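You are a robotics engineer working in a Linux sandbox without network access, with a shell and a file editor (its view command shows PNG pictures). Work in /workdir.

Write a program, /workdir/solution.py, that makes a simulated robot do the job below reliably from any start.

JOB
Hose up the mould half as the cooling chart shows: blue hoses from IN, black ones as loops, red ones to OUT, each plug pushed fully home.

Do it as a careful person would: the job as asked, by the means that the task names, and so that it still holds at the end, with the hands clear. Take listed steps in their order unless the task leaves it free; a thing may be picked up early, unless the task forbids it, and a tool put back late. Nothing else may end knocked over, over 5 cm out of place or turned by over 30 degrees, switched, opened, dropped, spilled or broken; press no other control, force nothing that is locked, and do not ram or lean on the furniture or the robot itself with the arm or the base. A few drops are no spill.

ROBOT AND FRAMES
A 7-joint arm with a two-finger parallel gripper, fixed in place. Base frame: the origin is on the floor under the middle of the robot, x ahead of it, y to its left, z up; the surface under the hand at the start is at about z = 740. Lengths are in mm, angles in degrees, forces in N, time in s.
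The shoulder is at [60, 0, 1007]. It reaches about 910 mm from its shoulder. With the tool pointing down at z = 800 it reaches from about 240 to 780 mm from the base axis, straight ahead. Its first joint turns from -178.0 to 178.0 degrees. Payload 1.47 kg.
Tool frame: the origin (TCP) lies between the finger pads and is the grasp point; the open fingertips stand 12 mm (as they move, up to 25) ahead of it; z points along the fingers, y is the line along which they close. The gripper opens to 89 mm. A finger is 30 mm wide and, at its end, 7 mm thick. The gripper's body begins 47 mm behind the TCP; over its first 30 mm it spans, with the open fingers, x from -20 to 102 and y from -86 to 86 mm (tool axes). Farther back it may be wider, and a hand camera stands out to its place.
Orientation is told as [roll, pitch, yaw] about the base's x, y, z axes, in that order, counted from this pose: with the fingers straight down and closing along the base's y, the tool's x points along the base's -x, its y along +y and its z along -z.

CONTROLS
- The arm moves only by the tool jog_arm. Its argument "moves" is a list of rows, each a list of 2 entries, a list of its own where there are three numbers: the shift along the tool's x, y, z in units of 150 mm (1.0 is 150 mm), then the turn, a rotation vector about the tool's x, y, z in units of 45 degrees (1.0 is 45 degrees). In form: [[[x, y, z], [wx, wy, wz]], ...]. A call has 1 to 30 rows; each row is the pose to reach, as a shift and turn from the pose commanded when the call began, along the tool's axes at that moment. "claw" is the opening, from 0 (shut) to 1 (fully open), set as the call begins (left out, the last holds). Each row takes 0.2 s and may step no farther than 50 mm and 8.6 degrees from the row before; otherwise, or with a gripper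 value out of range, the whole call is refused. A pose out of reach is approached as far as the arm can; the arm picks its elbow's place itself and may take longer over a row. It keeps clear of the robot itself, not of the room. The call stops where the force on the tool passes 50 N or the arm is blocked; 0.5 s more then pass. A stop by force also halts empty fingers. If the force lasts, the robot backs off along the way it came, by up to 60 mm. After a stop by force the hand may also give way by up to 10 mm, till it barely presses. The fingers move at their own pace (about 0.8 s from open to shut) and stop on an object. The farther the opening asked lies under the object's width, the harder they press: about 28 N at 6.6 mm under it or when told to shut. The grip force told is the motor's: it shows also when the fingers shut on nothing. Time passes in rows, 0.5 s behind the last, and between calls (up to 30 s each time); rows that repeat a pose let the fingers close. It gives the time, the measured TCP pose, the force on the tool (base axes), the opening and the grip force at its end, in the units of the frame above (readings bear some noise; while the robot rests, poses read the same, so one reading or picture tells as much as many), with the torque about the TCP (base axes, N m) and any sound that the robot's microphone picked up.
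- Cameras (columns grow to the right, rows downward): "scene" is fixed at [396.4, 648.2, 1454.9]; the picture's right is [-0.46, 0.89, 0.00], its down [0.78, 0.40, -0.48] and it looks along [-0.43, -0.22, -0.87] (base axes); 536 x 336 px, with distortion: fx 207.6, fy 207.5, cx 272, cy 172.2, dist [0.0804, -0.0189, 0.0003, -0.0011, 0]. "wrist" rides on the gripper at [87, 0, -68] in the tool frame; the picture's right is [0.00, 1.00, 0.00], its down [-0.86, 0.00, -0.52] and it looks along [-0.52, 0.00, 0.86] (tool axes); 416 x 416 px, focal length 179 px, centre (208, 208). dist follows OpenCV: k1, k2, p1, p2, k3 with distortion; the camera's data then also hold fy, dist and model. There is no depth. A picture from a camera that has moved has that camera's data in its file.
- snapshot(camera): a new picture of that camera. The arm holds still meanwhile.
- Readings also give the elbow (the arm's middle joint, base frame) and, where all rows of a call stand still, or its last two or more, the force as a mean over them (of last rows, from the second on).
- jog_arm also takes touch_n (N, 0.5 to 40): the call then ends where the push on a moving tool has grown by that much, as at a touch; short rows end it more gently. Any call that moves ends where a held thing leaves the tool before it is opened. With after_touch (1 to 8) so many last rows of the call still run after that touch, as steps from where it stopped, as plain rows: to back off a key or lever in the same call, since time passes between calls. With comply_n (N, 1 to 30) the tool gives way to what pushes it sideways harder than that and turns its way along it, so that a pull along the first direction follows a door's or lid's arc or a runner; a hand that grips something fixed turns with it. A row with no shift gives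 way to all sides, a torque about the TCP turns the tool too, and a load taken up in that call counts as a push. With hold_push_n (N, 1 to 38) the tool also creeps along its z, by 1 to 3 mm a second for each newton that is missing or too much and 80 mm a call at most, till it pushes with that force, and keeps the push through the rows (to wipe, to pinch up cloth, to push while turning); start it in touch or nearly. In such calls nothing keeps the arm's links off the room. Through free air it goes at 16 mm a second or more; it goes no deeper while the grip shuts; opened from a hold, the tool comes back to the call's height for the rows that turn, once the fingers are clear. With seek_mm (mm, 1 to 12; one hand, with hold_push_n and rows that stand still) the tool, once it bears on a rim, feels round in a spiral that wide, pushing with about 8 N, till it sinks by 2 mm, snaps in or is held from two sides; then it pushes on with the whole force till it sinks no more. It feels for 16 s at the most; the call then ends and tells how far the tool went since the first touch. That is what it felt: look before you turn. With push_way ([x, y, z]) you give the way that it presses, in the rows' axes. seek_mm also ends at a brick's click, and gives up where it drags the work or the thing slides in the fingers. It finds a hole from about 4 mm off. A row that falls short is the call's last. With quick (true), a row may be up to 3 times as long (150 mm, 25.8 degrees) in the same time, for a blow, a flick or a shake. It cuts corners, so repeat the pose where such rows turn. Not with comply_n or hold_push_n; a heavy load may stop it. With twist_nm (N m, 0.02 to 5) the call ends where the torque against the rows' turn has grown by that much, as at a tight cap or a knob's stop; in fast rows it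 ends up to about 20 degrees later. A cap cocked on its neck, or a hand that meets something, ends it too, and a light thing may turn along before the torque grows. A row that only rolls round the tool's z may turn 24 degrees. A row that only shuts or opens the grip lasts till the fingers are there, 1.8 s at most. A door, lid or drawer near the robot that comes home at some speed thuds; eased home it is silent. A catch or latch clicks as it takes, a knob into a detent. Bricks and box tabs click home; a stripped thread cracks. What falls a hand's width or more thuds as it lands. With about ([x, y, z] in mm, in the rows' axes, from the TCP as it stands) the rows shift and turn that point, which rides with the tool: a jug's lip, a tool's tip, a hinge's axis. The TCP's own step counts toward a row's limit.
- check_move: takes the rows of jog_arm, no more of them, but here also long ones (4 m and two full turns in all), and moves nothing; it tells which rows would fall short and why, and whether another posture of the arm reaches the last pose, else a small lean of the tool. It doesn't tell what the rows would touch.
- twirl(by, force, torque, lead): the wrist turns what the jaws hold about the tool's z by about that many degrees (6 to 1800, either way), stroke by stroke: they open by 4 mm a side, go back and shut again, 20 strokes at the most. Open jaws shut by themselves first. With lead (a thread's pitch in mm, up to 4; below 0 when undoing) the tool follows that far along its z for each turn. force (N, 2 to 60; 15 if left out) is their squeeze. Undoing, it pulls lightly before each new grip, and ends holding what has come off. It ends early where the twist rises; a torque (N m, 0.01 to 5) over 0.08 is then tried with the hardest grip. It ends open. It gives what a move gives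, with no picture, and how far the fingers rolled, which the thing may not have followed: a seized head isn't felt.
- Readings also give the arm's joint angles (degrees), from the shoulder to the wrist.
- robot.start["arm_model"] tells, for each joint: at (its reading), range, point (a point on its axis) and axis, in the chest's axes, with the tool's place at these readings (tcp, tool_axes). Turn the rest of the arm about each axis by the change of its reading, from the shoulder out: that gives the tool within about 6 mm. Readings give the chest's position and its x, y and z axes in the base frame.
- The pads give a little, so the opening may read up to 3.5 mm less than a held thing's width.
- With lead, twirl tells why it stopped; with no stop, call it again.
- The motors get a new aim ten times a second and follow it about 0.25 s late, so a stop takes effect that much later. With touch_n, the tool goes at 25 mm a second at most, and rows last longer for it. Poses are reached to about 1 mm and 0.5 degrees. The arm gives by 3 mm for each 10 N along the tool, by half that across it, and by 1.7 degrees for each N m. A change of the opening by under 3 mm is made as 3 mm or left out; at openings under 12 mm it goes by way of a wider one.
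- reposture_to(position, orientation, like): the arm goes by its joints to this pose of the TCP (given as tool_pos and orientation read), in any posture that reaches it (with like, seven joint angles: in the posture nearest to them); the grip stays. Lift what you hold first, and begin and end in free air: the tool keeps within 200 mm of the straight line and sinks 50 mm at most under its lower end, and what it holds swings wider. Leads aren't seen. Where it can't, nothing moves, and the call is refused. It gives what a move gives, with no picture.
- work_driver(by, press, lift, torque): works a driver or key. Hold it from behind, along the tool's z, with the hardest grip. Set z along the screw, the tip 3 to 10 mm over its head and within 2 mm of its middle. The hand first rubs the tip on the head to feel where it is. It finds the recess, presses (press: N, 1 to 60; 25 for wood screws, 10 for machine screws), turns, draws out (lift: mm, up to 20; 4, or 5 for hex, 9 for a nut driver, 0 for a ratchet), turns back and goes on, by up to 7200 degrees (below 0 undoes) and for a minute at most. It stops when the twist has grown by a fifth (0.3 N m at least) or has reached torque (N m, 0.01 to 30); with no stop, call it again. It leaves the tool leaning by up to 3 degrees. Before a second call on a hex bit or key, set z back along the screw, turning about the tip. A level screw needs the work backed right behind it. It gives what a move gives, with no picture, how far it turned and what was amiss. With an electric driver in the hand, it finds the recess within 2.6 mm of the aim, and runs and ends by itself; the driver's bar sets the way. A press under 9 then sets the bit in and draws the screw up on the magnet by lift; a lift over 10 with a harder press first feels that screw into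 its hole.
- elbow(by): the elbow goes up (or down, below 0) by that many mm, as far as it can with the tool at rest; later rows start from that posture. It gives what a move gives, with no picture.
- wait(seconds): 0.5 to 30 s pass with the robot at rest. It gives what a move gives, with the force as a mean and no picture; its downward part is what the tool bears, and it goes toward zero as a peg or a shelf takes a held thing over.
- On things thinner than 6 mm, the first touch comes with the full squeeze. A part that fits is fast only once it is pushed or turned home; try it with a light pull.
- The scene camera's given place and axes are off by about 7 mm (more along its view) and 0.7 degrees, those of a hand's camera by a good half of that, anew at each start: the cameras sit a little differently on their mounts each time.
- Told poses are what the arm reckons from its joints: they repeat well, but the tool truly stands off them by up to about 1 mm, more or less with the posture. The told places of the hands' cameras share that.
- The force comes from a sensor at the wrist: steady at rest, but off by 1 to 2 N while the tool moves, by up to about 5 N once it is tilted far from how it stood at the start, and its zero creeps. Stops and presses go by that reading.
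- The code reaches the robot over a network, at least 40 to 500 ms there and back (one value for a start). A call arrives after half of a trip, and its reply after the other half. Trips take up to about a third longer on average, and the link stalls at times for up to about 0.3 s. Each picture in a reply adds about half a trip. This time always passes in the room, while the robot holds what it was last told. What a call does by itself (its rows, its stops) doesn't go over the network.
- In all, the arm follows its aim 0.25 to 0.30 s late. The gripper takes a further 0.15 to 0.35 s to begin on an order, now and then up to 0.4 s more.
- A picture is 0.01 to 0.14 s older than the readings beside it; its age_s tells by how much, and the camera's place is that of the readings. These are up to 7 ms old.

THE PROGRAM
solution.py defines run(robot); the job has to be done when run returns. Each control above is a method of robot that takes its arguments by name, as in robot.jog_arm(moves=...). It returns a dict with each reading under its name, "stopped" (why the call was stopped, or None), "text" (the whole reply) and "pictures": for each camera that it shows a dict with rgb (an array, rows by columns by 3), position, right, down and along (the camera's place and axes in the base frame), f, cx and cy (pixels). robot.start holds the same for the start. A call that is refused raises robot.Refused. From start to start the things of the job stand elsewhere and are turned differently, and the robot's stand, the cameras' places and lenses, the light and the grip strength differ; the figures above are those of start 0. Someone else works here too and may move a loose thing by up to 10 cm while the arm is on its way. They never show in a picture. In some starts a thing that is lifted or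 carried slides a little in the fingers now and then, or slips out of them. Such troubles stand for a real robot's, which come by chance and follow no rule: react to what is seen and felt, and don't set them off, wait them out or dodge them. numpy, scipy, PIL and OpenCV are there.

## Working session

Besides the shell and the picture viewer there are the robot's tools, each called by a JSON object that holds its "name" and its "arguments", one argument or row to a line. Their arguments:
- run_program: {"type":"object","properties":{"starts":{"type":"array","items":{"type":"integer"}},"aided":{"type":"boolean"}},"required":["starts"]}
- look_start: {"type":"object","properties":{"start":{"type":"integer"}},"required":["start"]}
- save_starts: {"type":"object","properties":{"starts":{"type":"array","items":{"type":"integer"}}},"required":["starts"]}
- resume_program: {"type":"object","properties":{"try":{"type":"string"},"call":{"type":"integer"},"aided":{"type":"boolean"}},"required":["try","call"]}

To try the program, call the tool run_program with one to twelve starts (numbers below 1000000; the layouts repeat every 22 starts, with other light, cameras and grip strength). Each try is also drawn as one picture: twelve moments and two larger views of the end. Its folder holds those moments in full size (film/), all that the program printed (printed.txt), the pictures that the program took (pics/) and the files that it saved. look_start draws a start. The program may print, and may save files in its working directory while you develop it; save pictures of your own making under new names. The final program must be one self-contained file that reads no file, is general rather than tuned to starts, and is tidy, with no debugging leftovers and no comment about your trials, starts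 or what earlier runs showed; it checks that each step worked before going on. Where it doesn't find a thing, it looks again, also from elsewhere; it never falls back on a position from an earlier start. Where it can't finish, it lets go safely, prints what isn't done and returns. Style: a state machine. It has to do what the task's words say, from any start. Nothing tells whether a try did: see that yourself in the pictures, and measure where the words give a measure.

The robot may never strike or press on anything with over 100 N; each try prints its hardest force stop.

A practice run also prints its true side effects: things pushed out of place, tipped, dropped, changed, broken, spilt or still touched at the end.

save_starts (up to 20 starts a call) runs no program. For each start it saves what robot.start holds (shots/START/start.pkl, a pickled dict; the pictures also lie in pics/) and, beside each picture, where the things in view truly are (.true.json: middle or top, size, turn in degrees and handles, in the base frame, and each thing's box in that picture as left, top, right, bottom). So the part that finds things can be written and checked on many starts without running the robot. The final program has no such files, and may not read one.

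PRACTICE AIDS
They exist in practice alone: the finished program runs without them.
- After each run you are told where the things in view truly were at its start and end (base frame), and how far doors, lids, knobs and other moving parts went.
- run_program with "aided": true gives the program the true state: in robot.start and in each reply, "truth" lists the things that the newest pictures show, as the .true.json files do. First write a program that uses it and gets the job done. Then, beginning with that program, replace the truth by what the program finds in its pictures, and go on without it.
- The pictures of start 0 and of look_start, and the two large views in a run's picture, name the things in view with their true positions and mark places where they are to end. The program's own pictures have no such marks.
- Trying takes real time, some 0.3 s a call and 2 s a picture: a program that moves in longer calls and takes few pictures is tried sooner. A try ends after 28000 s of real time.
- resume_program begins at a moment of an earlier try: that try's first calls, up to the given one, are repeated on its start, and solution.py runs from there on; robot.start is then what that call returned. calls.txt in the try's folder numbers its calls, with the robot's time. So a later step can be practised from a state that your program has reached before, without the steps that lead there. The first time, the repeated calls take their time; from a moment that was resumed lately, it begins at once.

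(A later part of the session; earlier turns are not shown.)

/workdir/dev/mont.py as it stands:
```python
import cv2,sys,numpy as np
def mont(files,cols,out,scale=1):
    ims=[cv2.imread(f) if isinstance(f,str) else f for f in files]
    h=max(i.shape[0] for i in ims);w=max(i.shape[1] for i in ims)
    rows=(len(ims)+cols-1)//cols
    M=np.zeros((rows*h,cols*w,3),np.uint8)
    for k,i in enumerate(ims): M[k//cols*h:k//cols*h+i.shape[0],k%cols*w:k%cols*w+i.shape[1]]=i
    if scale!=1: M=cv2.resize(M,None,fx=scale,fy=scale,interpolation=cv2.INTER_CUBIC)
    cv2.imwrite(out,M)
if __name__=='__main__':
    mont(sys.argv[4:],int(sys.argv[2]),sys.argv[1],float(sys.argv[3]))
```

```bash
cd /workdir && cat src/30_view.py src/40_rig.py src/50_plugs.py
```

```text
# ---------------------------------------------------------------------------- pictures

class View:
    """A wrist picture.  The lens holds what calibration adds to the camera's told data:
    a shift and a turn in its own axes and a change of its focal length."""

    def __init__(self, picture, lens, pose, opening):
        self.picture, self.pose, self.opening = picture, pose, opening
        self.calibrate(lens)
        rgb = np.asarray(picture["rgb"], np.float32) + 1.0
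        plain = rgb[rgb.max(axis=2) < 1.45 * rgb.min(axis=2)]
        plain = plain[plain[:, 1] > 0.8 * np.median(plain[:, 1])]
        cast = np.median(plain / plain.mean(axis=1, keepdims=True), axis=0)
        self.rgb = rgb / cast.astype(np.float32)
        self.grey = self.rgb.mean(axis=2)
        hand = self.silhouette([pose.position + part @ pose.axes.T
                                for part in hand_parts(opening)[:-1]])
        hand[[0, -1]], hand[:, [0, -1]] = True, True
        self.clearance = ndimage.distance_transform_edt(~hand)

    def calibrate(self, lens):
        p = self.picture
        told = np.column_stack([p["right"], p["down"], p["along"]])
        self.origin = p["position"] + told @ lens[:3]
        self.axes = told @ Rotation.from_rotvec(lens[3:6]).as_matrix()
        self.focal = p["f"] * (1.0 + lens[6])
        self.centre = np.array([p["cx"], p["cy"]]) - 0.5

    def project(self, points):
        local = (points - self.origin) @ self.axes
        return local[..., :2] / np.maximum(local[..., 2:], 1.0) * self.focal + self.centre

    def rays(self, uv):
        flat = (np.asarray(uv, float) - self.centre) / self.focal
        return unit(np.concatenate([flat, np.ones_like(flat[..., :1])], axis=-1) @ self.axes.T)

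    def on_level(self, uv, z):
        rays = self.rays(uv)
        return self.origin + rays * ((z - self.origin[2]) / np.minimum(rays[..., 2:], -1e-3))

    def silhouette(self, solids):
        """Mask of convex solids, each given by its corners."""
        mask = np.zeros(self.grey.shape, np.uint8)
        for corners in solids:
            outline = cv2.convexHull((16 * self.project(corners).clip(-4000, 4000)).astype(np.int32))
            cv2.fillConvexPoly(mask, outline, 1, shift=4)
        return mask > 0

    def shows(self, uv, margin=3.0):
        """Whether pixels lie in the picture and clear of the hand."""
        return sample(self.clearance, np.atleast_2d(uv)).reshape(uv.shape[:-1]) > margin

    def sees(self, point, margin=3.0):
        return (point - self.origin) @ self.axes[:, 2] > 15.0 and self.shows(self.project(point), margin)


# ---------------------------------------------------------------------------- the rig

class Rig:
    def __init__(self, origin, yaw):
        self.origin, self.yaw = np.array(origin, float), float(yaw)
        self.inward, self.left = direction(yaw), direction(yaw + 90.0)
        self.axes = np.column_stack([self.inward, self.left, UP])
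        self.bench = self.origin[2] - PORT_HEIGHT

    def local(self, points):
        return (points - self.origin) @ self.axes

    def world(self, *local):
        return self.origin + self.axes @ local

    def above_bench(self, ahead, left, height):
        return self.world(ahead, left, height - PORT_HEIGHT)

    def port(self, name):
        return self.world(0.0, PORTS[name], 0.0)

    def corners(self, box, side=1):
        return self.origin + (np.array(list(itertools.product(*zip(*box)))) * [1, side, 1]) @ self.axes.T

    def manifolds(self):
        """The corners of the IN block and of the OUT block."""
        return [self.corners(MANIFOLD, side) for side in (1, -1)]

    def clearance(self, pose, opening):
        """How near the hand comes to the rig."""
        points = self.local(pose.position + hand_points(opening) @ pose.axes.T)
        points[:, 1] = np.abs(points[:, 1])
        low, high = np.array([MOULD, MOULD_TOP, BASE_PLATE, GUIDE_PIN, MANIFOLD, PIPE]).swapaxes(0, 1)
        outside = np.maximum(low - points[:, None], points[:, None] - high).clip(0.0)
        return np.sqrt((outside ** 2).sum(axis=2).min())

    def seated(self, colour, name):
        """A plug as it sits home in a port."""
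        return Plug(colour, self.port(name) - 10.0 * self.inward, self.yaw)


def manifold_masks(view):
    """Where the picture shows thick blue things and thick red things."""
    red, green, blue = np.moveaxis(view.rgb, 2, 0)
    masks = []
    for mask in ((blue > 1.9 * red) & (blue > 1.4 * green) & (blue > 35),
                 (red > 2.1 * green) & (red > 2.1 * blue) & (red > 45)):
        mask = cv2.morphologyEx(mask.astype(np.uint8), cv2.MORPH_CLOSE, np.ones((3, 3), np.uint8))
        mask = ndimage.binary_fill_holes(mask).astype(np.uint8)
        masks.append(cv2.morphologyEx(mask, cv2.MORPH_OPEN, np.ones((9, 9), np.uint8)))
    return masks


def manifold_spots(view):
    """For blue and for red, where blocks of a manifold's size stand on the bench."""
    spots = []
    for mask in manifold_masks(view):
        count, labels = cv2.connectedComponents(mask)
        found = []
        for label in range(1, count):
            points = view.on_level(np.argwhere(labels == label)[:, ::-1], NOMINAL_BENCH + 65.0)
            spread = np.sqrt(np.abs(np.linalg.eigvalsh(np.cov(points[:, :2].T))))
            middle = points.mean(axis=0)
            if 9.0 < spread[0] and spread[1] < 60.0 and np.hypot(*middle[:2]) < 1000.0:
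                found.append(middle)
        spots.append(found)
    return spots


def rough_rig(views):
    """The rig as told by a blue and a red block at the right distance, or None."""
    blues, reds = ([spot for spots in column for spot in spots]
                   for column in zip(*map(manifold_spots, views)))
    pairs = []
    for blue, red in itertools.product(blues, reds):
        middle, yaw = (blue + red) / 2, compass(blue - red) - 90.0
        error = abs(np.linalg.norm(blue - red) - MANIFOLD_SPAN)
        if error < 70.0 and abs(wrap(compass(middle) - yaw)) < 60.0:
            pairs.append((error, middle - 15.0 * direction(yaw), yaw))
    if not pairs:
        return None
    _, middle, yaw = min(pairs, key=lambda pair: pair[0])
    return Rig([middle[0], middle[1], NOMINAL_BENCH + PORT_HEIGHT], yaw)


def match_manifolds(views, rig):
    """Shift a rough rig till its manifolds cover the blue and the red blocks in the
    pictures.  Gives the rig and the share by which the worse of the two overlaps."""
    masks = [[mask > 0 for mask in manifold_masks(view)] for view in views]

    def placed(x):
        return Rig(rig.world(x[0], x[1], 0.0), rig.yaw + x[2] / 5.0)

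    def overlaps(x):
        common, drawn = np.zeros(2), np.ones(2)
        for view, pair in zip(views, masks):
            for k, block in enumerate(placed(x).manifolds()):
                outline = view.silhouette([block]) & (view.clearance > 6.0)
                common[k] += np.count_nonzero(outline & pair[k])
                drawn[k] += np.count_nonzero(outline)
        return common / drawn

    x = np.zeros(3)
    for stride in (16.0, 8.0, 4.0, 2.0):
        for _ in range(6):
            trials = [x] + [x + sign * stride * axis for axis in np.eye(3) for sign in (-1, 1)]
            best = int(np.argmax([overlaps(trial).sum() for trial in trials]))
            x = trials[best]
            if best == 0:
                break
    return placed(x), overlaps(x).min()


def port_scores(view, rig, name, reach, pitch):
    """How much the face round a port looks like a brass ring and like a dark bore, for
    each shift up to reach.  Gives the two maps and the face point of each entry."""
    span = np.arange(-reach - 13.0, reach + 13.01, pitch)
    points = rig.port(name) + span[None, :, None] * rig.left + span[:, None, None] * UP
    uv = view.project(points)
    half = int(round(13.0 / pitch))
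    radius = np.hypot(*np.mgrid[-half:half + 1, -half:half + 1]) * pitch
    ring = np.exp(-((radius - 10.0) / 1.6) ** 2).astype(np.float32)
    bore = (ramp(radius, 2.0, 3.8) - 0.45 * ramp(radius, 4.2, 6.0)).astype(np.float32)
    brass = sample(view.rgb[..., 1] - view.rgb[..., 2], uv)
    ring_score = cv2.matchTemplate(brass, ring, cv2.TM_CCOEFF_NORMED)
    bore_score = cv2.matchTemplate(sample(view.grey, uv), bore, cv2.TM_CCOEFF_NORMED,
                                   mask=(radius < 7.0).astype(np.float32))
    inner = (slice(half, -half),) * 2
    seen = view.shows(uv[inner], margin=6.0)
    return np.nan_to_num(ring_score) * seen, np.nan_to_num(bore_score).clip(-1, 1) * seen, points[inner]


def ports_in_sight(view, rig):
    names = []
    for name in PORTS:
        sight = rig.port(name) - view.origin
        if (view.shows(view.project(rig.port(name)), margin=8.0) and np.linalg.norm(sight) < 360.0
                and unit(sight) @ rig.inward > 0.42):
            names.append(name)
    return names


def sight_ports(view, rig, reach):
    """The pixel of each empty port that is found within reach of where the rig has it."""
    sightings = {}
    for name in ports_in_sight(view, rig):
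        ring, bore, points = port_scores(view, rig, name, reach, 0.5)
        score = ndimage.gaussian_filter(ndimage.maximum_filter(ring, 5) + bore, 0.7)
        row, column = np.unravel_index(score.argmax(), score.shape)
        inside = 0 < row < score.shape[0] - 1 and 0 < column < score.shape[1] - 1
        if inside and bore[row, column] > 0.55 and score[row, column] > 1.0:
            near = (slice(max(row - 3, 0), row + 4), slice(max(column - 3, 0), column + 4))
            weight = np.maximum(bore[near] - 0.85 * bore[near].max(), 0.0)
            point = (points[near] * weight[..., None]).sum(axis=(0, 1)) / weight.sum()
            sightings[name] = view.project(point)
    return sightings


def fit_rig(views, sightings, rig, lens):
    """The rig's pose and the lens that explain the sightings best, and their misfit."""
    prior = np.array([4.0, 4.0, 4.0, 0.008, 0.008, 0.008, 0.004])

    def errors(x):
        trial = Rig(x[:3], x[3])
        rows = []
        for view, seen in zip(views, sightings):
            view.calibrate(x[4:])
            rows += [view.project(trial.port(name)) - uv for name, uv in seen.items()]
        return np.concatenate(rows)

    def residuals(x):
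        level = (x[2] - NOMINAL_BENCH - PORT_HEIGHT) / 10.0
        return np.concatenate([errors(x) / 0.5, x[4:] / prior, [level]])

    x = least_squares(residuals, np.concatenate([rig.origin, [rig.yaw], lens]), loss="soft_l1",
                      x_scale=np.concatenate([[4.0, 4.0, 4.0, 0.5], prior])).x
    return Rig(x[:3], x[3]), x[4:], float(np.median(np.abs(errors(x))))


def measure_rig(views, rig, lens):
    """Refine a rough rig and calibrate the wrist camera on its ports."""
    for reach in (20.0, 10.0, 4.0):
        sightings = [sight_ports(view, rig, reach) for view in views]
        if sum(len(seen) >= 2 for seen in sightings) < 3:
            raise Trouble("too few ports were seen")
        rig, lens, misfit = fit_rig(views, sightings, rig, lens)
    names = set().union(*sightings)
    if misfit > 0.8 or len(names) < len(PORTS) - 1:
        raise Trouble("the ports that were seen do not fit the mould")
    return rig, lens


# ---------------------------------------------------------------------------- plugs

def shades(rgb, ground):
    """How much each pixel has the colour of each hose, and of brass.  Black is told by
    how much darker than the ground a pixel is."""
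    red, green, blue = np.moveaxis(rgb, 2, 0)
    shade = {"brass": ramp((green - blue) / (green + blue + 12.0), 0.05, 0.33),
             "red": ramp((red - green) / (red + green + 12.0), 0.13, 0.44),
             "blue": ramp((blue - red) / (blue + red + 12.0), 0.10, 0.46)}
    shade["red"] *= 1.0 - ramp(shade["brass"], 0.3, 0.9)
    coloured = ramp(sum(shade.values()), 0.0, 0.5)
    shade["black"] = ramp(1.0 - rgb.mean(axis=2) / ground, 0.24, 0.54) * (1.0 - coloured)
    return shade


class Sight:
    """A picture sorted into the colours of the hoses and the brass of their plugs.
    For each colour, `shade` tells how much a pixel has it and `known` whether the pixel
    can tell at all, which it cannot on the hand or on a like-coloured part of the rig."""

    def __init__(self, view, rig):
        self.view = view
        size = int(np.clip(45.0 * view.focal / (view.origin[2] - rig.bench), 15, 75)) | 1
        ground = cv2.morphologyEx(cv2.GaussianBlur(view.grey, (0, 0), 1.0), cv2.MORPH_CLOSE,
                                  np.ones((size, size), np.uint8))
        self.shade = shades(cv2.GaussianBlur(view.rgb, (0, 0), 0.5), ground)

        def beside(solids):
            mask = cv2.dilate(view.silhouette(solids).astype(np.uint8), np.ones((5, 5), np.uint8))
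            return ((mask == 0) & (view.clearance > 2.0)).astype(np.float32)

        blocks = rig.manifolds()
        self.known = {"brass": beside([]), "blue": beside(blocks[:1]), "red": beside(blocks[1:]),
                      "black": beside(blocks + [rig.corners(MOULD), rig.corners(BASE_PLATE)])}


class Plug:
    def __init__(self, colour, centre, yaw, pitch=0.0, quality=0.0):
        self.colour, self.centre = colour, np.array(centre, float)
        self.yaw, self.pitch, self.quality = float(yaw), float(pitch), quality
        self.axis = direction(yaw, pitch)

    def at(self, along):
        return self.centre + np.multiply.outer(along, self.axis)

    def rings(self, profile):
        side = direction(self.yaw + 90.0)
        circle = CIRCLE @ np.array([side, np.cross(self.axis, side)])
        return np.concatenate([self.at(along) + radius * circle for along, radius in profile])


class PlugPatch:
    """The part of one picture round a plug, for comparing with drawings of it."""

    FINE = 4

    def __init__(self, sight, plug):
        self.view = sight.view
        around = plug.rings(((-23.0, 5.0), (-17.0, 13.0), (14.0, 13.0)))
        uv = self.view.project(around)
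        limit = np.array(self.view.grey.shape[::-1])
        self.low = np.clip(np.floor(uv.min(axis=0)) - 3, 0, limit - 4).astype(int)
        high = np.clip(np.ceil(uv.max(axis=0)) + 4, self.low + 4, limit).astype(int)
        self.size = high - self.low
        window = (slice(self.low[1], high[1]), slice(self.low[0], high[0]))
        self.shade = np.stack([sight.shade[c][window] for c in (plug.colour, "brass")])
        self.weight = np.stack([sight.known[c][window] for c in (plug.colour, "brass")])
        others = sum(sight.shade[c][window] for c in ("blue", "red") if c != plug.colour)
        self.weight *= (1.0 - ramp(others, 0.2, 0.7)) * self.view.silhouette([around])[window]

    def draw(self, plug):
        """The shades of its own colour and of brass that a plug gives.  The camera blurs
        colour more than brightness."""
        stub = ((-30.0, HOSE_RADIUS), (-20.0, HOSE_RADIUS))
        layers = [(stub, plug.colour), (PLUG_BODY, plug.colour), (PLUG_COLLAR, "brass"),
                  (PLUG_FACE, "dull brass"), (PLUG_PIN, "steel")]
        if (self.view.origin - plug.centre) @ plug.axis < PLUG_COLLAR[0][0]:
            layers.reverse()
        canvas = np.full((*(self.size[::-1] * self.FINE), 3), PAINT["bench"], np.uint8)
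        for profile, colour in layers:
            uv = (self.view.project(plug.rings(profile)) - self.low + 0.5) * self.FINE - 0.5
            outline = cv2.convexHull((16 * uv.clip(-8000, 8000)).astype(np.int32))
            cv2.fillConvexPoly(canvas, outline, PAINT[colour], shift=4)
        rgb = cv2.resize(canvas, self.size.tolist(), interpolation=cv2.INTER_AREA).astype(np.float32)
        tint = rgb - (rgb @ np.float32([0.3, 0.59, 0.11]))[..., None]
        rgb = cv2.GaussianBlur(rgb - tint, (0, 0), 0.7) + cv2.GaussianBlur(tint, (0, 0), 1.2)
        shade = shades(rgb, 1.1 * PAINT["bench"][0])
        return np.stack([shade[plug.colour], shade["brass"]])

    def errors(self, plug):
        return (self.weight * (self.draw(plug) - self.shade)).ravel()

    def likeness(self, plug):
        """For body and collar: the sums that correlate the drawing with the picture."""
        drawn, seen = self.draw(plug) * self.weight, self.shade * self.weight
        return [(a * b).sum(axis=(1, 2)) for a, b in ((drawn, seen), (drawn, drawn), (seen, seen))]


def fit_plug(sights, plug, doubt=(20.0, 20.0, 4.0, 40.0, 8.0), frame=np.eye(3)):
    """Move a plug till its drawing matches the pictures.  The doubt tells how far it may
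    stray along the axes of frame, in yaw and in pitch."""
    sights = [s for s in sights if s.view.sees(plug.centre)]
    sights = sorted(sights, key=lambda s: np.linalg.norm(s.view.origin - plug.centre))[:4]
    if not sights:
        return Plug(plug.colour, plug.centre, plug.yaw, plug.pitch)

    def placed(x):
        return Plug(plug.colour, plug.centre + frame @ x[:3], plug.yaw + x[3], plug.pitch + x[4])

    def errors(x):
        return np.concatenate([patch.errors(placed(x)) for patch in patches] + [1.5 * x / doubt])

    x, nudges = np.zeros(5), np.diag([0.6, 0.6, 0.6, 2.5, 2.5])
    for _ in range(7):
        patches = [PlugPatch(sight, placed(x)) for sight in sights]
        now = errors(x)
        slope = np.column_stack([(errors(x + d) - errors(x - d)) / (2 * d.sum()) for d in nudges])
        step = -np.linalg.solve(slope.T @ slope, slope.T @ now)
        cost, share = min((np.sum(errors(x + share * step) ** 2), share) for share in (3.0, 1.5, 0.6))
        if cost > 0.998 * (now @ now):
            break
        x = x + share * step
    fitted = placed(x)
    both, drawn, seen = np.sum([patch.likeness(fitted) for patch in patches], axis=0)
    fitted.quality = float(np.min(both / np.sqrt((drawn + 1.0) * (np.maximum(seen, 0.5 * drawn) + 1.0))))
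    return fitted


def collar_slide(view, plug):
    """How far a plug between the fingers lies off its place, across the line of sight, as
    told by the edge between its body and its collar.  None if no such edge shows."""
    _, sideways, tool = view.pose.axes.T
    edge = plug.at(PLUG_COLLAR[0][0]) - PLUG_COLLAR[0][1] * tool
    across = unit(np.cross(sideways, edge - view.origin))
    offsets = np.arange(-18.0, 18.0, 0.25)
    points = edge + offsets[:, None, None] * across + np.linspace(-3.0, 3.0, 7)[:, None] * sideways
    brass = sample(shades(view.rgb, 255.0)["brass"], view.project(points)).mean(axis=1)
    step = np.correlate(brass, np.r_[np.full(16, -1.0), 0.0, np.ones(16)] / 16.0, "valid")
    return offsets[16 + step.argmax()] if step.max() > 0.4 else None
```

```bash
cd /workdir && cat src/55_scene.py src/60_chart.py dev/wrap.py dev/build.sh dev/lg.sh dev/show.py dev/replay.py
```

```text
# ---------------------------------------------------------------------------- the bench

def varied_best(scores, states, count):
    """Indices of high scores that have different states and do not all crowd in one place,
    which is told by a state's first three numbers."""
    def cells(values):
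        return values.round().astype(np.int64) @ 1021 ** np.arange(values.shape[1])

    order = np.argsort(-scores)
    order = order[np.sort(np.unique(cells(states[order]), return_index=True)[1])]
    places = cells(states[order, :3] / 4.0)
    grouped = np.argsort(places, kind="stable")
    rank = np.empty(len(order))
    rank[grouped] = np.arange(len(order)) - np.searchsorted(places[grouped], places[grouped])
    return order[np.argsort(0.12 * rank - scores[order])[:count]]


class Scene:
    """The space over the bench, cut into cells.  For each colour, a cell tells how far the
    pictures agree that it holds that colour.  Bare bench speaks against it in full;
    another colour only in part, as that may stand in front."""

    CELL = 2.5
    COLOURS = (*HOSE_LENGTH, "brass")

    def __init__(self, sights, rig, low=(-330.0, -620.0), high=(110.0, 620.0)):
        self.sights, self.rig = sights, rig
        self.missed = []
        self.corner = rig.above_bench(*low, self.CELL)
        rows, columns = (int((b - a) / self.CELL) + 1 for a, b in zip(low, high))
        votes = np.zeros((2, 40, rows, columns, 4), np.float32)
        for sight in sights:
            view = sight.view
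            shade = np.dstack([sight.shade[c] for c in self.COLOURS]).astype(np.float32)
            taken = cv2.morphologyEx(shade.max(axis=2), cv2.MORPH_CLOSE, np.ones((3, 3), np.uint8))[..., None]
            steep = view.rays(np.dstack(np.indices(view.grey.shape)[::-1]))[..., 2:].clip(-1.0, 0.0)
            weight = np.dstack([sight.known[c] for c in self.COLOURS]) * steep ** 2
            ballots = [(weight * part).astype(np.float32)
                       for part in (shade, 1.0 - 0.65 * (taken - shade))]
            lens = np.array([[view.focal, 0, view.centre[0]], [0, view.focal, view.centre[1]], [0, 0, 1]])
            for level in range(votes.shape[1]):
                start = self.corner + level * self.CELL * UP - view.origin
                if start[2] > -20.0:
                    break
                warp = lens @ view.axes.T @ np.column_stack([rig.left, rig.inward, start / self.CELL])
                for tally, ballot in zip(votes, ballots):
                    tally[level] += (300.0 / start[2]) ** 2 * cv2.warpPerspective(
                        ballot, warp, (columns, rows), flags=cv2.INTER_LINEAR | cv2.WARP_INVERSE_MAP)
        share = votes[0] / (votes[1] + 0.08)
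        self.cells = {c: np.ascontiguousarray(share[..., k]) for k, c in enumerate(self.COLOURS)}
        self.cells["any"] = share.sum(axis=3).clip(0.0, 1.0)

    def shade(self, colour, points):
        ahead, left, up = np.moveaxis((points - self.corner) @ self.rig.axes / self.CELL, -1, 0)
        return ndimage.map_coordinates(self.cells[colour], [np.maximum(up, 0.0), ahead, left], order=1)

    def brass_spots(self):
        brass = ndimage.gaussian_filter(self.cells["brass"], 1.2, mode="nearest")
        peaks = np.argwhere((brass > 0.2) & (brass == ndimage.maximum_filter(brass, (7, 3, 3))))
        points = self.corner + self.CELL * peaks[:, [1, 2, 0]] @ self.rig.axes.T
        ahead, left, _ = self.rig.local(points).T
        return points[(ahead < -7.0) | (np.abs(left) > 322.0)]

    def plugs_at(self, spot):
        """For each colour, the plug that fits best with its collar near this spot."""
        angles = list(itertools.product(np.arange(0.0, 360.0, 12.0), (0.0, -25.0, 25.0)))
        frames = np.array([[direction(yaw, pitch), direction(yaw + 90.0)] for yaw, pitch in angles])
        collars = spot + 3.5 * np.array(list(itertools.product((-1, 0, 1), (-1, 0, 1), (-2, -1, 0, 1))))
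        collars[:, 2] = np.maximum(collars[:, 2], self.rig.bench + PLUG_RADIUS)

        def mean(colour, pattern):
            return self.shade(colour, collars[:, None, None] + np.array(pattern) @ frames).mean(axis=2)

        brass = mean("brass", [(1, -4), (1, 0), (1, 4), (3, 0)])
        unlikely = 0.002 * (collars[:, 2:] - self.rig.bench) + 0.15 * np.abs(frames[:, 0, 2])
        for colour in HOSE_LENGTH:
            body = mean(colour, list(itertools.product((-9, -14, -19), (-6, 0, 6))) + [(-24, 0), (-30, 0)])
            beside = mean(colour, [(-12, -12), (-12, 12), (2, 0), (9, 0)])
            score = body * np.sqrt(brass) - 0.2 * beside - unlikely
            place, turn = np.unravel_index(score.argmax(), score.shape)
            yield Plug(colour, collars[place] - 6.0 * frames[turn, 0], *angles[turn], score.max())

    def loose_plugs(self):
        """All plugs that are not in a port."""
        guesses = [plug for spot in self.brass_spots() for plug in self.plugs_at(spot)]
        plugs, tried = [], []
        for guess in sorted(guesses, key=lambda plug: -plug.quality):
            if guess.quality < 0.15 or any(np.linalg.norm(guess.at(5.0) - other.at(5.0)) < 9.0
                                           for other in plugs + tried):
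                continue
            tried.append(guess)
            plug = fit_plug(self.sights, guess)
            if plug.quality > 0.6:
                plugs.append(plug)
        distinct = []
        for plug in sorted(plugs, key=lambda plug: 0.003 * plug.centre[2] - plug.quality):
            if not any(self.look_alike(plug, other) for other in distinct):
                distinct.append(plug)
        places = [self.rig.local(plug.centre) for plug in distinct]
        return [plug for plug, (ahead, _, up) in zip(distinct, places) if ahead < -40.0 or up < -20.0]

    def look_alike(self, plug, other):
        """Whether two plugs have their collars at one place, as the nearest view has it."""
        view = min((s.view for s in self.sights if s.view.sees(plug.centre)),
                   key=lambda view: np.linalg.norm(view.origin - plug.centre))
        across = np.cross(unit(plug.at(4.0) - view.origin), other.at(4.0) - plug.at(4.0))
        return np.linalg.norm(across) < 9.0 or np.linalg.norm(plug.centre - other.centre) < 10.0

    def follow(self, plug, ends, step=8.0, width=300):
        """Follow the hose from a plug to whichever of the ends it leads to.  Gives that end
        (None if it reaches none) and the points along the hose."""
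        length, floor = HOSE_LENGTH[plug.colour], self.rig.bench + HOSE_RADIUS
        ends = [end for end in ends
                if np.linalg.norm(end.at(-PLUG_HALF) - plug.at(-PLUG_HALF)) < length + 20.0]
        turns = np.radians(list(itertools.product((-36, -22, -10, 0, 10, 22, 36), (-14, 0, 14))))
        paths = plug.at([-PLUG_HALF + step, -PLUG_HALF])[None]
        scores, best = np.zeros(1), (0.15, None, None)
        for count in range(1, int((1.07 if ends else 1.0) * length / step) + 1):
            last = unit(paths[:, -1] - paths[:, -2])
            yaw = np.arctan2(last[:, 1:2], last[:, :1]) + turns[:, 0]
            pitch = np.arcsin(last[:, 2:]) + turns[:, 1]
            way = np.dstack([np.cos(yaw) * np.cos(pitch), np.sin(yaw) * np.cos(pitch), np.sin(pitch)])
            tips = paths[:, -1:] + step * way
            tips[..., 2] = np.maximum(tips[..., 2], floor)
            seen = self.shade(plug.colour, np.stack([tips, (tips + paths[:, -1:]) / 2])).mean(axis=0)
            totals = (scores[:, None] + seen - ramp(seen, 0.3, 0.05) - turns ** 2 @ [1.0, 2.5]).ravel()
            tips, way = tips.reshape(-1, 3), way.reshape(-1, 3)
            gaps = [np.linalg.norm(tips - end.at(-PLUG_HALF), axis=1) for end in ends] or [0.0]
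            astray = np.maximum(np.min(gaps, axis=0) - (1.07 * length - count * step + 10.0), 0.0)
            keep = varied_best(totals - 0.1 * astray, np.hstack([tips / [3.0, 3.0, 4.0], 2.0 * way]), width)
            paths = np.concatenate([paths[keep // len(turns)], tips[keep, None]], axis=1)
            scores = totals[keep]
            for end, gap in zip(ends, gaps):
                rating = (scores / count - (gap[keep] / 25.0) ** 2 - 0.3 * (1.0 - way[keep] @ end.axis)
                          - ((count * step - length) / 60.0) ** 2)
                if rating.max() > best[0]:
                    best = (rating.max(), end, paths[rating.argmax(), 1:])
        if best[1]:
            return best[1:]
        return self.follow(plug, []) if ends else (None, paths[scores.argmax(), 1:])

    def plugged(self, name):
        """Whether a collar and the start of a hose stand out of a port."""
        port, inward = self.rig.port(name), self.rig.inward
        collar = self.shade("brass", port + 2.0 * UP - np.outer([4.0, 6.0, 8.0], inward))
        stub = self.shade("any", port - np.outer(np.arange(24.0, 42.0, 3.0), inward))
        return collar.mean() + stub.mean() > 0.6

    def forget(self, path):
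        """Take a hose out of the scene, as it is about to be moved."""
        cells = ((path - self.corner) @ self.rig.axes / self.CELL)[:, 1::-1].round().astype(np.int32)
        mask = cv2.polylines(np.zeros(self.cells["any"].shape[1:], np.uint8), [cells], False, 1, 6)
        self.cells["any"][:, mask > 0] = 0.0

    def clutter(self, point):
        """The share of the bench round a point on which something lies."""
        span = np.arange(-44.0, 45.0, 4.0)
        offsets = np.stack(np.meshgrid(span, span, np.arange(3.0, 60.0, 4.0)), axis=-1)
        taken = self.shade("any", [point[0], point[1], self.rig.bench] + offsets).max(axis=2)
        weight = np.exp(-(span[:, None] ** 2 + span ** 2) / 1100.0)
        return float((ramp(taken, 0.5, 0.9) * weight).sum() / weight.sum())

    def crowding(self, pose, opening, inner):
        """How much lies in the way of the hand coming down on a thing of half-width inner:
        beside it, out to the backs of the fingers, or above it."""
        def taken(across, heights):
            points = np.array(list(itertools.product(np.linspace(-16.0, 16.0, 9), across, -heights)))
            points[:, 2] += fingertip_reach(opening)
            shade = self.shade("any", pose.position + points @ pose.axes.T).reshape(-1, len(heights))
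            return ramp(shade.max(axis=1), 0.6, 0.9).mean()

        beside = np.linspace(inner + 3.5, opening / 2 + 8.0, 5)
        return float(taken(np.r_[beside, -beside], np.arange(1.5, 66.0, 3.0))
                     + taken(np.linspace(-9.0, 9.0, 5), np.arange(14.0 + 2.2 * inner, 66.0, 3.0)))


# ---------------------------------------------------------------------------- the chart

class Link:
    """One hose of the chart: its colour and its two ports."""

    def __init__(self, colour, *ports):
        self.colour, self.ports = colour, ports

    def covers(self, rig, point):
        """Whether this hose, once plugged in, keeps the hand off a point of the bench."""
        ahead, left, _ = rig.local(point)
        low, high = sorted(PORTS[name] for name in self.ports)
        return ahead > -175.0 and low - 55.0 < left < high + 55.0

    def __str__(self):
        return f"{self.colour} hose from {self.ports[0]} to {self.ports[1]}"


def chart_dots(rgb):
    """The row of yellow dots that stand for the ports, from left to right."""
    red, green, blue = np.moveaxis(rgb, 2, 0)
    yellow = (green > 1.35 * blue) & (green > 0.62 * red) & (red > green) & (red > 70)
    _, _, boxes, middles = cv2.connectedComponentsWithStats(yellow.astype(np.uint8))
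    dots = middles[(boxes[:, 4] > 15) & (boxes[:, 2:4].max(axis=1) < 24)]
    row = dots[:0]
    for a, b in itertools.combinations(dots, 2):
        along = unit(b - a)
        in_line = dots[np.abs((dots - a) @ [-along[1], along[0]]) < 4.0]
        if abs(along[1]) < 0.25 and len(in_line) > len(row):
            row = in_line
    return row[np.argsort(row[:, 0])]


def pairings(items):
    if not items:
        yield []
    for other in items[1:]:
        for rest in pairings([item for item in items[1:] if item != other]):
            yield [(items[0], other)] + rest


def chart_links(rgb):
    """The links in a square-on picture of the chart, or None.  From each dot a line runs
    down, across and up to another dot."""
    dots = chart_dots(rgb)
    if len(dots) != len(PORTS):
        return None
    pitch = np.median(np.diff(dots[:, 0]))
    paper = cv2.morphologyEx(rgb.mean(axis=2), cv2.MORPH_CLOSE, np.ones((21, 21), np.uint8)) + 1.0
    dark = ndimage.maximum_filter(ramp(1.0 - rgb.min(axis=2) / paper, 0.15, 0.4), 3)
    warmth = ndimage.gaussian_filter((rgb[..., 0] - rgb[..., 2]) / paper, 1.0)

    def ink(a, b):
        return sample(dark, np.linspace(a, b, int(np.linalg.norm(b - a)) + 1))

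    def best_line(pair):
        """The inked length of the line that joins two dots best, and its weakest part."""
        a, b = dots[list(pair)]
        lines = []
        for depth in np.arange(0.7 * pitch, 4.5 * pitch):
            parts = [ink(p + [0.0, 0.4 * pitch], p + [0.0, depth]) for p in (a, b)]
            parts.append(ink(a + [0.0, depth], b + [0.0, depth]))
            lines.append((np.sum(4.0 * np.concatenate(parts) - 3.0), min(part.mean() for part in parts)))
        return max(lines)

    tints = [sample(warmth, dot + np.outer(np.linspace(0.5, 0.8, 5), [0.0, pitch])).mean() for dot in dots]
    colours = ["red" if tint > 0.12 else "blue" if tint < -0.12 else "black" for tint in tints]
    names, links = list(PORTS), []
    for colour, manifold in (("blue", "IN"), ("black", None), ("red", "OUT")):
        own = [k for k in range(len(dots)) if colours[k] == colour]
        lines = {pair: best_line(pair) for pair in itertools.combinations(own, 2)}
        for pair in max(pairings(own), key=lambda pairs: sum(lines[p][0] for p in pairs), default=[]):
            ports = [names[k] for k in pair]
            blocks = [port.split()[0] for port in ports if not port.isdigit()]
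            if lines[pair][1] > 0.7 and blocks == ([manifold] if manifold else []):
                links.append(Link(colour, *ports))
    return links if 2 * len(links) == len(PORTS) else None


def read_links(view, rig):
    """Read the chart, which leans back behind the mould.  None if this view does not tell."""
    up, left = np.mgrid[160.0:-130.0:-1.0, 360.0:-360.0:-1.0][..., None]
    for slope, turn in itertools.product((60.0, 54.0, 66.0, 74.0), (0.0, -6.0, 6.0)):
        board = left * direction(rig.yaw + turn + 90.0) + up * direction(rig.yaw + turn, slope)
        uv = view.project(rig.world(*CHART_MIDDLE) + board).astype(np.float32)
        links = chart_links(cv2.remap(view.rgb, uv, None, cv2.INTER_LINEAR))
        if links:
            return links
    return None


# ======== dev wrapper
import pickle as _pk, time as _tm
_LIMIT=[1700,5];_NT=[0];_REC=[];_J=[None]
_photo=Arm.photograph
def _photograph(self,lens):
    r=self.robot.snapshot(camera='wrist');J=_J[0]
    _REC.append(dict(tag=J.state,pic=dict(r['pictures']['wrist']),truth=r.get('truth'),pose=(self.reading['tool_pos'],self.reading['orientation']),q=self.reading['joint angles'],width=self.width,clock=self.reading['clock'],step=J.nstep,held=J.held))
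    J.truth=r.get('truth')
    return View(r['pictures']['wrist'],lens,self.pose,self.width)
Arm.photograph=_photograph
def _log(*a): _LOG.append(' '.join(map(str,a)))
_LOG=[]
_print=print
def print(*a): _log('!!',*a)
def _L(p): return _J[0].rig.local(p).round().astype(int).tolist()
def _R(v,n=1): return np.round(v,n).tolist()
def _state(name):
    f=getattr(Job,name)
    def g(self):
        self.state=name;self.nstep+=1;t=self.arm.reading['clock']
        if name=='drag':
            d=self.drag_plan;_log('  drag',_L(d.grip.point),_R(d.shift@self.rig.axes,0),'o',d.grip.opening,'pr',d.grip.pose.pitch,d.grip.pose.roll,'cost',_R([d.grip.cost,d.cost]))
        if name=='take':
            p=self.grip.plug;_log('  take',p.colour,_L(p.centre),round(wrap(p.yaw-self.rig.yaw)),round(p.pitch),'cost',_R(self.grip.cost),'->',self.port,*(('landing',_L(self.lay_plan.landing),_R(self.lay_plan.cost)) if self.lay_plan else ()))
        if name=='survey' and (t>_LIMIT[0] or _NT[0]>_LIMIT[1]): raise SystemExit('dev abort')
        if name=='recover': _NT[0]+=1
        try: return f(self)
        finally:
            if name=='measure_rig': _pk.dump((self.rig.origin,self.rig.yaw,self.lens),open('cal.pkl','wb'))
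            if name=='survey': _log('  plugs',len(self.plugs))
            if not name.startswith('choose'): _log(self.nstep,name,'t',round(t),'-',round(self.arm.reading['clock']),'pics',len(_REC),'calls',_N[0],'q',[round(x) for x in self.arm.reading['joint angles']],'w',self.arm.width)
    g.__name__=name;setattr(Job,name,g)
for _n in 'find_rig measure_rig read_chart survey choose choose_hose choose_grip drag take lay carry plug_in recover finish'.split(): _state(_n)
_cs=collar_slide
def collar_slide(view,plug):
    s=_cs(view,plug);J=_J[0];P=view.pose;T=[np.array(t['centre']) for t in J.truth or [] if 'plug' in t['name']]
    _log('  slide',s,'held',_R(J.held),*(('true',_R((min(T,key=lambda c:np.linalg.norm(c-plug.centre))-P.position)@P.axes)) if T else ()));return s
_FULL=False;_mv=Arm.move;_TR=[]
def _move(self,*a,**k):
    s=_mv(self,*a,**k);J=_J[0]
    if s: _log('  stop:',s,_L(self.pose.position),_R(self.force@J.rig.axes))
    if J.state=='plug_in' and hasattr(J,'unloaded'):
        _TR.append(f"{J.rig.local(J.held_plug().at(PLUG_HALF))[0]:.1f}:{-((self.force-J.unloaded)@J.rig.inward):.0f}{self.heard}")
        if _FULL: _TR[-1]+=f"{_R(((self.force-J.unloaded)@J.rig.axes)[1:],0)}T{_R(np.array(self.reading['ft_torque'])@J.rig.axes,2)}p{self.pose.pitch:.1f}y{self.pose.yaw-J.rig.yaw-180:.1f}\n    "
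    elif self.heard: _log('  heard',self.heard)
    return s
Arm.move=_move
_push=Job.push
def _p(self,*a,**k):
    _TR.clear();r=_push(self,*a,**k);_log('  push',self.port,a,r,*_TR[2:],'off',_R(self.rig.local(self.held_plug().at(PLUG_HALF))[1:]-[PORTS[self.port],0]));return r
Job.push=_p
_N=[0]
class _Robot:
    def __init__(s,r): s._r=r
    def __getattr__(s,n):
        v=getattr(s._r,n)
        if n in('start','Refused'): return v
        def f(*a,**k): _N[0]+=1;return v(*a,**k)
        return f
def run(robot):
    J=_J[0]=Job(_Robot(robot));J.nstep=0;J.truth=None
    try:
        if '_hook' in globals(): _hook(J)
        J.run()
    except SystemExit as e: _log(e)
    finally:
        open('log.txt','w').write('\n'.join(_LOG)+'\n');_pk.dump(_REC,open('rec.pkl','wb'))
#!/bin/bash
# build.sh [dev] [extra.py]
cd /workdir; if [ "$1" = dev ]; then cat src/*.py dev/wrap.py $2 > solution.py; else cat src/*.py > solution.py; fi
python3 -c "import ast;ast.parse(open('solution.py').read())" && wc -l solution.py
#!/bin/bash
# lg.sh run : compact log
sed -e 's/stopped in row/row/; s/: the force on the tool changed by as much as was asked; the commanded pose now lies on the row.s line, as far along as the tool got/ touch/; s/ calls [0-9]*//; s/, /,/g; s/ q \[[^]]*\]//' /workdir/runs/$1/log.txt
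import sys; sys.path.insert(0,'/workdir/dev')
from lib import *
d='/workdir/runs/'+sys.argv[1];R=load(d);I=[]
for a in sys.argv[2:]:
    if a.startswith('s'): I+=[im(r) for r in R if r['step']==int(a[1:])]
    else: I.append(im(R[int(a)]))
mont(I,3,'/workdir/dev/a.png')
import sys,time; sys.path.insert(0,'/workdir/dev')
from lib import *
def scene_at(d,step,R=None):
    d='/workdir/runs/'+d;R=R or load(d);rig,lens=calib(d)
    sc=Scene([Sight(mkview(r,lens),rig) for r in R if r['step']==step],rig);return sc,[r for r in R if r['step']==step]
if __name__=='__main__':
    IM=[]
    for a in sys.argv[1:]:
        d,step,*seated=a.split(':');sc,S=scene_at(d,int(step));P=sc.loose_plugs();I,px=top(sc,1.25)
        print(a,[(p.colour[:3],*sc.rig.local(p.centre).round().astype(int).tolist(),round(p.quality,2)) for p in P])
        for p in P: cv2.arrowedLine(I,px(p.at(-20.)).tolist(),px(p.at(35.)).tolist(),(0,150,0),1,tipLength=.3)
        for s in seated:
            c,n=s.split(',');e,path=sc.follow(sc.rig.seated(c,n),[p for p in P if p.colour==c]);cv2.polylines(I,[px(path)],False,(255,0,255),1);print(e and sc.rig.local(e.centre).round())
        IM.append(I[25:])
    mont(IM,2,'/workdir/dev/b.png')
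```

```bash
cd /workdir && cat dev/lib.py; dev/lg.sh 017_start7 | cut -c1-220; ls runs/017_start7 runs/017_start7/film
```

```text
import glob,pickle,sys,cv2,numpy as np
sys.path.insert(0,'/workdir/dev')
from mont import mont
_src=''.join(open(f).read() for f in sorted(glob.glob('/workdir/src/*.py')))
open('/tmp/sol_all.py','w').write(_src)
exec(compile(_src,'/tmp/sol_all.py','exec'),globals())
def load(d): return pickle.load(open(d+'/rec.pkl','rb'))
def im(r): return cv2.cvtColor(np.array(r['pic']['rgb']),cv2.COLOR_RGB2BGR)
def mkview(r,lens=np.zeros(7)):
    p,o=r['pose'];return View(r['pic'],lens,Pose(p,o[2],-o[1],o[0]),r['width'])
import os
def calib(d):
    f=d+'/cal.pkl'
    if os.path.exists(f): o,y,lens=pickle.load(open(f,'rb')); return Rig(o,y),lens
    R=load(d);rig=rough_rig([mkview(r) for r in R if r['tag']=='find']);V=[mkview(r) for r in R if r['tag']=='survey'];rig,_=match_manifolds(V,rig)
    rig,lens=measure_rig([mkview(r) for r in R if r['tag']=='cal']+V[4:7],rig,np.zeros(7));pickle.dump((rig.origin,rig.yaw,lens),open(f,'wb'));return rig,lens
def true_plugs(recs):
    T={}
    for r in recs:
        for t in r['truth'] or []: T[(t['name'],tuple(t['centre']))]=t
    ends=[(t['name'],np.array(c)) for t in T.values() if 'corners' in t for c in t['corners']];out=[]
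    for t in T.values():
        if 'plug' in t['name']:
            c=np.array(t['centre']);out.append((t['name'].split()[0],c,t['yaw'],t['tilt']))
    return out
def ortho(V,rig,s=2.0):
    a,l=np.mgrid[60:-460:-s,620:-620:-s];P=rig.origin+np.stack([a,l,0*a-44],-1)@rig.axes.T
    best=np.zeros(a.shape);I=np.zeros(a.shape+(3,))
    for v in V:
        uv=v.project(P);w=v.shows(uv)/np.linalg.norm(P-v.origin,axis=-1)*(((P-v.origin)@v.axes[:,2])>10)
        m=w>best;best[m]=w[m]
        for c in range(3): I[...,2-c][m]=sample(v.rgb[...,c],uv)[m]
    return I.clip(0,255).astype(np.uint8)

DIRS=[f'/workdir/runs/01{4 if k<11 else 5}_start{k}' for k in range(22)]
def top(sc,scale=1.0):
    c={k:v[:24].max(0) for k,v in sc.cells.items()}
    I=np.full(c['red'].shape+(3,),210.)
    for k,col in (('black',(0,0,0)),('blue',(230,70,0)),('red',(0,0,230)),('brass',(0,190,230))):
        a=ramp(c[k],.3,.8)[...,None];I=I*(1-a)+a*np.array(col)
    I=cv2.resize(I[::-1,::-1].astype(np.uint8),None,fx=scale,fy=scale);H,W=I.shape[:2]
    def px(p):
        a,l,_=((p-sc.corner)@sc.rig.axes/sc.CELL+.5).T*scale;return np.stack([W-l,H-a],-1).round().astype(np.int32)
    for b in sc.rig.manifolds()+[sc.rig.corners(MOULD)]: cv2.polylines(I,[cv2.convexHull(px(b))],True,(90,90,90),1)
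    return I,px
1 find_rig t 0 - 7 pics 2 w 88.8
2 measure_rig t 7 - 45 pics 13 w 88.8
!! The chart shows: blue hose from IN A to 1; blue hose from IN B to 3; black hose from 2 to 5; black hose from 4 to 7; red hose from 6 to OUT A; red hose from 8 to OUT B
3 read_chart t 45 - 52 pics 14 w 88.8
  plugs 12
4 survey t 52 - 69 pics 21 w 88.8
  drag [-37,-5,-40] [-73.0,-53.0,0.0] o 26.0 pr 0.0 -17.0 cost [1.9,2.4]
  stop: row 5 touch [-46,-5,-13] [-1.6,-0.4,1.0]
8 drag t 69 - 83 pics 21 w 25.6
!! drag: the fingers came down on something
9 recover t 83 - 87 pics 21 w 88.4
  plugs 12
10 survey t 87 - 102 pics 28 w 88.4
  drag [-37,-5,-40] [-73.0,-53.0,0.0] o 26.0 pr -15.0 -17.0 cost [2.6,3.1]
  stop: row 5 touch [-46,1,-13] [-0.5,-0.4,0.5]
14 drag t 102 - 132 pics 28 w 88.8
  plugs 12
15 survey t 132 - 150 pics 35 w 88.8
  take red [-110,-51,-41] 100 -2 cost 0.0 -> OUT A landing [-221,27,-40] 0.0
  slide 0.75 held [11.3,-0.0,17.8] true [12.1,0.4,18.4]
19 take t 150 - 170 pics 39 w 15.6
20 lay t 170 - 194 pics 39 w 15.6
  slide 1.0 held [11.3,-0.0,17.8] true [-154.7,-143.7,50.1]
21 carry t 194 - 197 pics 40 w 15.6
  push OUT A (0,0) True 1.4:4[2.0,2.0]T[0.09,-0.02,0.01]p0.2y-0.2
     2.4:8[3.0,2.0]T[0.09,0.05,0.02]p0.5y-0.3
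     2.9:12[4.0,2.0]T[0.07,0.11,0.03]p0.8y-0.4
     3.9:13[2.0,1.0]T[0.09,0.2,-0.02]p1.1y-0.5
     4.8:17[4.0,3.0]T[0.14,0.25,-0.01]p1.3y-0.6
     5.1:21[4.0,1.0]T[0.11,0.34,-0.03]p1.8y-0.8
     9.5:18snap[1.0,-1.0]T[0.14,0.23,-0.02]p1.6y-0.8
     off [0.0,0.0]
22 plug_in t 197 - 218 pics 40 w 88.4
  plugs 11
23 survey t 218 - 235 pics 47 w 88.4
  take red [-234,-13,-40] 110 -1 cost 0.0 -> 6
  slide 0.5 held [10.2,0.0,18.1] true [10.4,-0.0,19.0]
26 take t 235 - 254 pics 51 w 16.0
  slide 1.25 held [10.2,0.0,18.1] true [10.6,-0.0,18.6]
27 carry t 254 - 264 pics 52 w 16.0
  push 6 (0,0) True -2.8:0[0.0,0.0]T[-0.04,-0.06,0.01]p-0.1y0.3
     0.1:-0[-0.0,0.0]T[0.01,-0.04,0.01]p-0.1y0.3
     1.5:3[0.0,2.0]T[-0.04,-0.03,0.0]p-0.1y0.2
     2.7:7[1.0,2.0]T[0.02,0.04,0.03]p0.3y0.2
     3.9:10[1.0,2.0]T[0.0,0.16,0.05]p0.6y0.2
     4.3:14[1.0,2.0]T[-0.01,0.22,0.05]p0.9y0.1
     5.3:18[2.0,2.0]T[0.02,0.27,0.05]p1.3y0.1
     5.7:22[2.0,3.0]T[0.04,0.31,0.07]p1.6y-0.0
     9.5:20snap[1.0,-0.0]T[0.05,0.24,0.03]p1.6y-0.0
     off [-0.0,0.7]
28 plug_in t 264 - 286 pics 52 w 88.4
  plugs 10
29 survey t 286 - 301 pics 59 w 88.4
  take red [-167,-58,-41] 75 -1 cost 0.0 -> OUT B landing [-221,-15,-40] 0.0
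  slide -0.25 held [10.3,0.0,17.6] true [10.3,0.6,18.2]
33 take t 301 - 322 pics 63 w 16.8
34 lay t 322 - 344 pics 63 w 16.8
  slide -0.75 held [10.3,0.0,17.6] true [10.3,-0.2,18.2]
35 carry t 344 - 347 pics 64 w 16.8
  push OUT B (0,0) False -3.6:0[0.0,0.0]T[0.12,-0.02,-0.02]p0.2y-0.2
     -0.5:-0[0.0,-0.0]T[0.12,-0.01,-0.03]p0.2y-0.2
     1.0:2[1.0,2.0]T[0.13,0.02,-0.03]p0.3y-0.2
     1.0:10[4.0,4.0]T[0.17,0.06,0.01]p0.6y-0.4
     1.6:13[4.0,2.0]T[0.1,0.11,0.05]p0.8y-0.3
     2.8:21[7.0,4.0]T[0.23,-0.33,0.69]p0.5y0.5
     2.8:25[6.0,3.0]T[0.19,-0.43,0.88]p0.6y0.6
     2.9:29[5.0,2.0]T[0.2,-0.53,1.02]p0.6y0.7
     3.2:35[7.0,2.0]T[0.13,-0.69,1.36]p0.7y1.1
     3.3:41[6.0,3.0]T[0.17,-0.78,1.53]p0.8y1.2
     3.6:47[7.0,3.0]T[0.13,-0.97,1.84]p0.7y1.7
     -6.1:-0[0.0,0.0]T[0.12,0.02,-0.04]p0.2y-0.2
     off [-1.0,-1.1]
36 plug_in t 347 - 365 pics 64 w 16.8
!! plug_in: dev: no search
  heard thud
37 recover t 365 - 380 pics 64 w 88.8
  plugs 8
38 survey t 380 - 394 pics 71 w 88.8
!! Not done: the red hose from 8 to OUT B.
40 finish t 394 - 394 pics 71 w 88.8
runs/017_start7:
cal.pkl
calls.txt
film
film.png
log.txt
pics
printed.txt
rec.pkl
solution.py

runs/017_start7/film:
00_0s.png
01_19s.png
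02_44s.png
03_63s.png
04_92s.png
05_119s.png
06_148s.png
07_184s.png
08_229s.png
09_267s.png
10_337s.png
11_394s.png
```

View /workdir/start0/pics/000_scene.png

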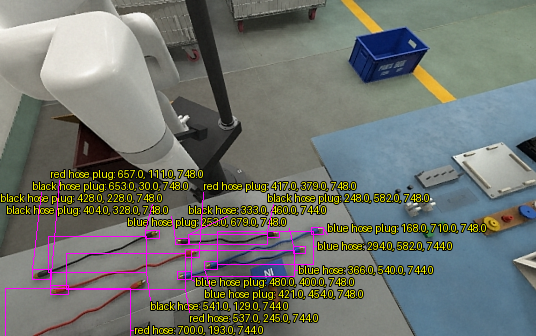

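```bash
cd /workdir && python3 dev/replay.py 017_start7:15 017_start7:23 017_start7:29 017_start7:38 | cut -c1-400
```

```text
017_start7:15 [('red', -16, -398, -41, 0.96), ('red', -244, -407, -41, 0.94), ('red', -110, -51, -41, 0.93), ('blu', 27, 440, -39, 0.93), ('bla', -226, -124, -41, 0.93), ('red', -164, -59, -41, 0.92), ('bla', -213, 423, -41, 0.91), ('blu', -13, 357, -40, 0.91), ('bla', -190, -420, -42, 0.9), ('blu', -88, 6, -39, 0.9), ('blu', -51, 91, -40, 0.9), ('bla', -186, 127, -41, 0.88)]
017_start7:23 [('blu', 27, 440, -40, 0.94), ('red', -167, -58, -40, 0.93), ('bla', -227, -123, -41, 0.93), ('red', -248, -408, -41, 0.92), ('bla', -213, 424, -41, 0.91), ('blu', -13, 357, -40, 0.91), ('blu', -88, 6, -40, 0.91), ('bla', -190, -421, -42, 0.89), ('blu', -51, 90, -40, 0.9), ('bla', -186, 127, -41, 0.89), ('red', -234, -13, -40, 0.83)]
017_start7:29 [('red', -248, -408, -42, 0.94), ('red', -167, -58, -41, 0.94), ('blu', 27, 440, -40, 0.94), ('bla', -227, -123, -41, 0.92), ('blu', -88, 6, -40, 0.91), ('blu', -13, 357, -40, 0.91), ('blu', -51, 90, -40, 0.91), ('bla', -190, -420, -42, 0.89), ('bla', -186, 127, -41, 0.9), ('bla', -213, 424, -41, 0.88)]
017_start7:38 [('red', -130, -266, -40, 0.95), ('blu', 27, 440, -40, 0.94), ('red', -244, -38, -40, 0.92), ('blu', -13, 357, -40, 0.91), ('bla', -213, 424, -42, 0.9), ('bla', -186, 127, -41, 0.9), ('blu', -51, 90, -40, 0.9), ('blu', -88, 6, -39, 0.9)]
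```

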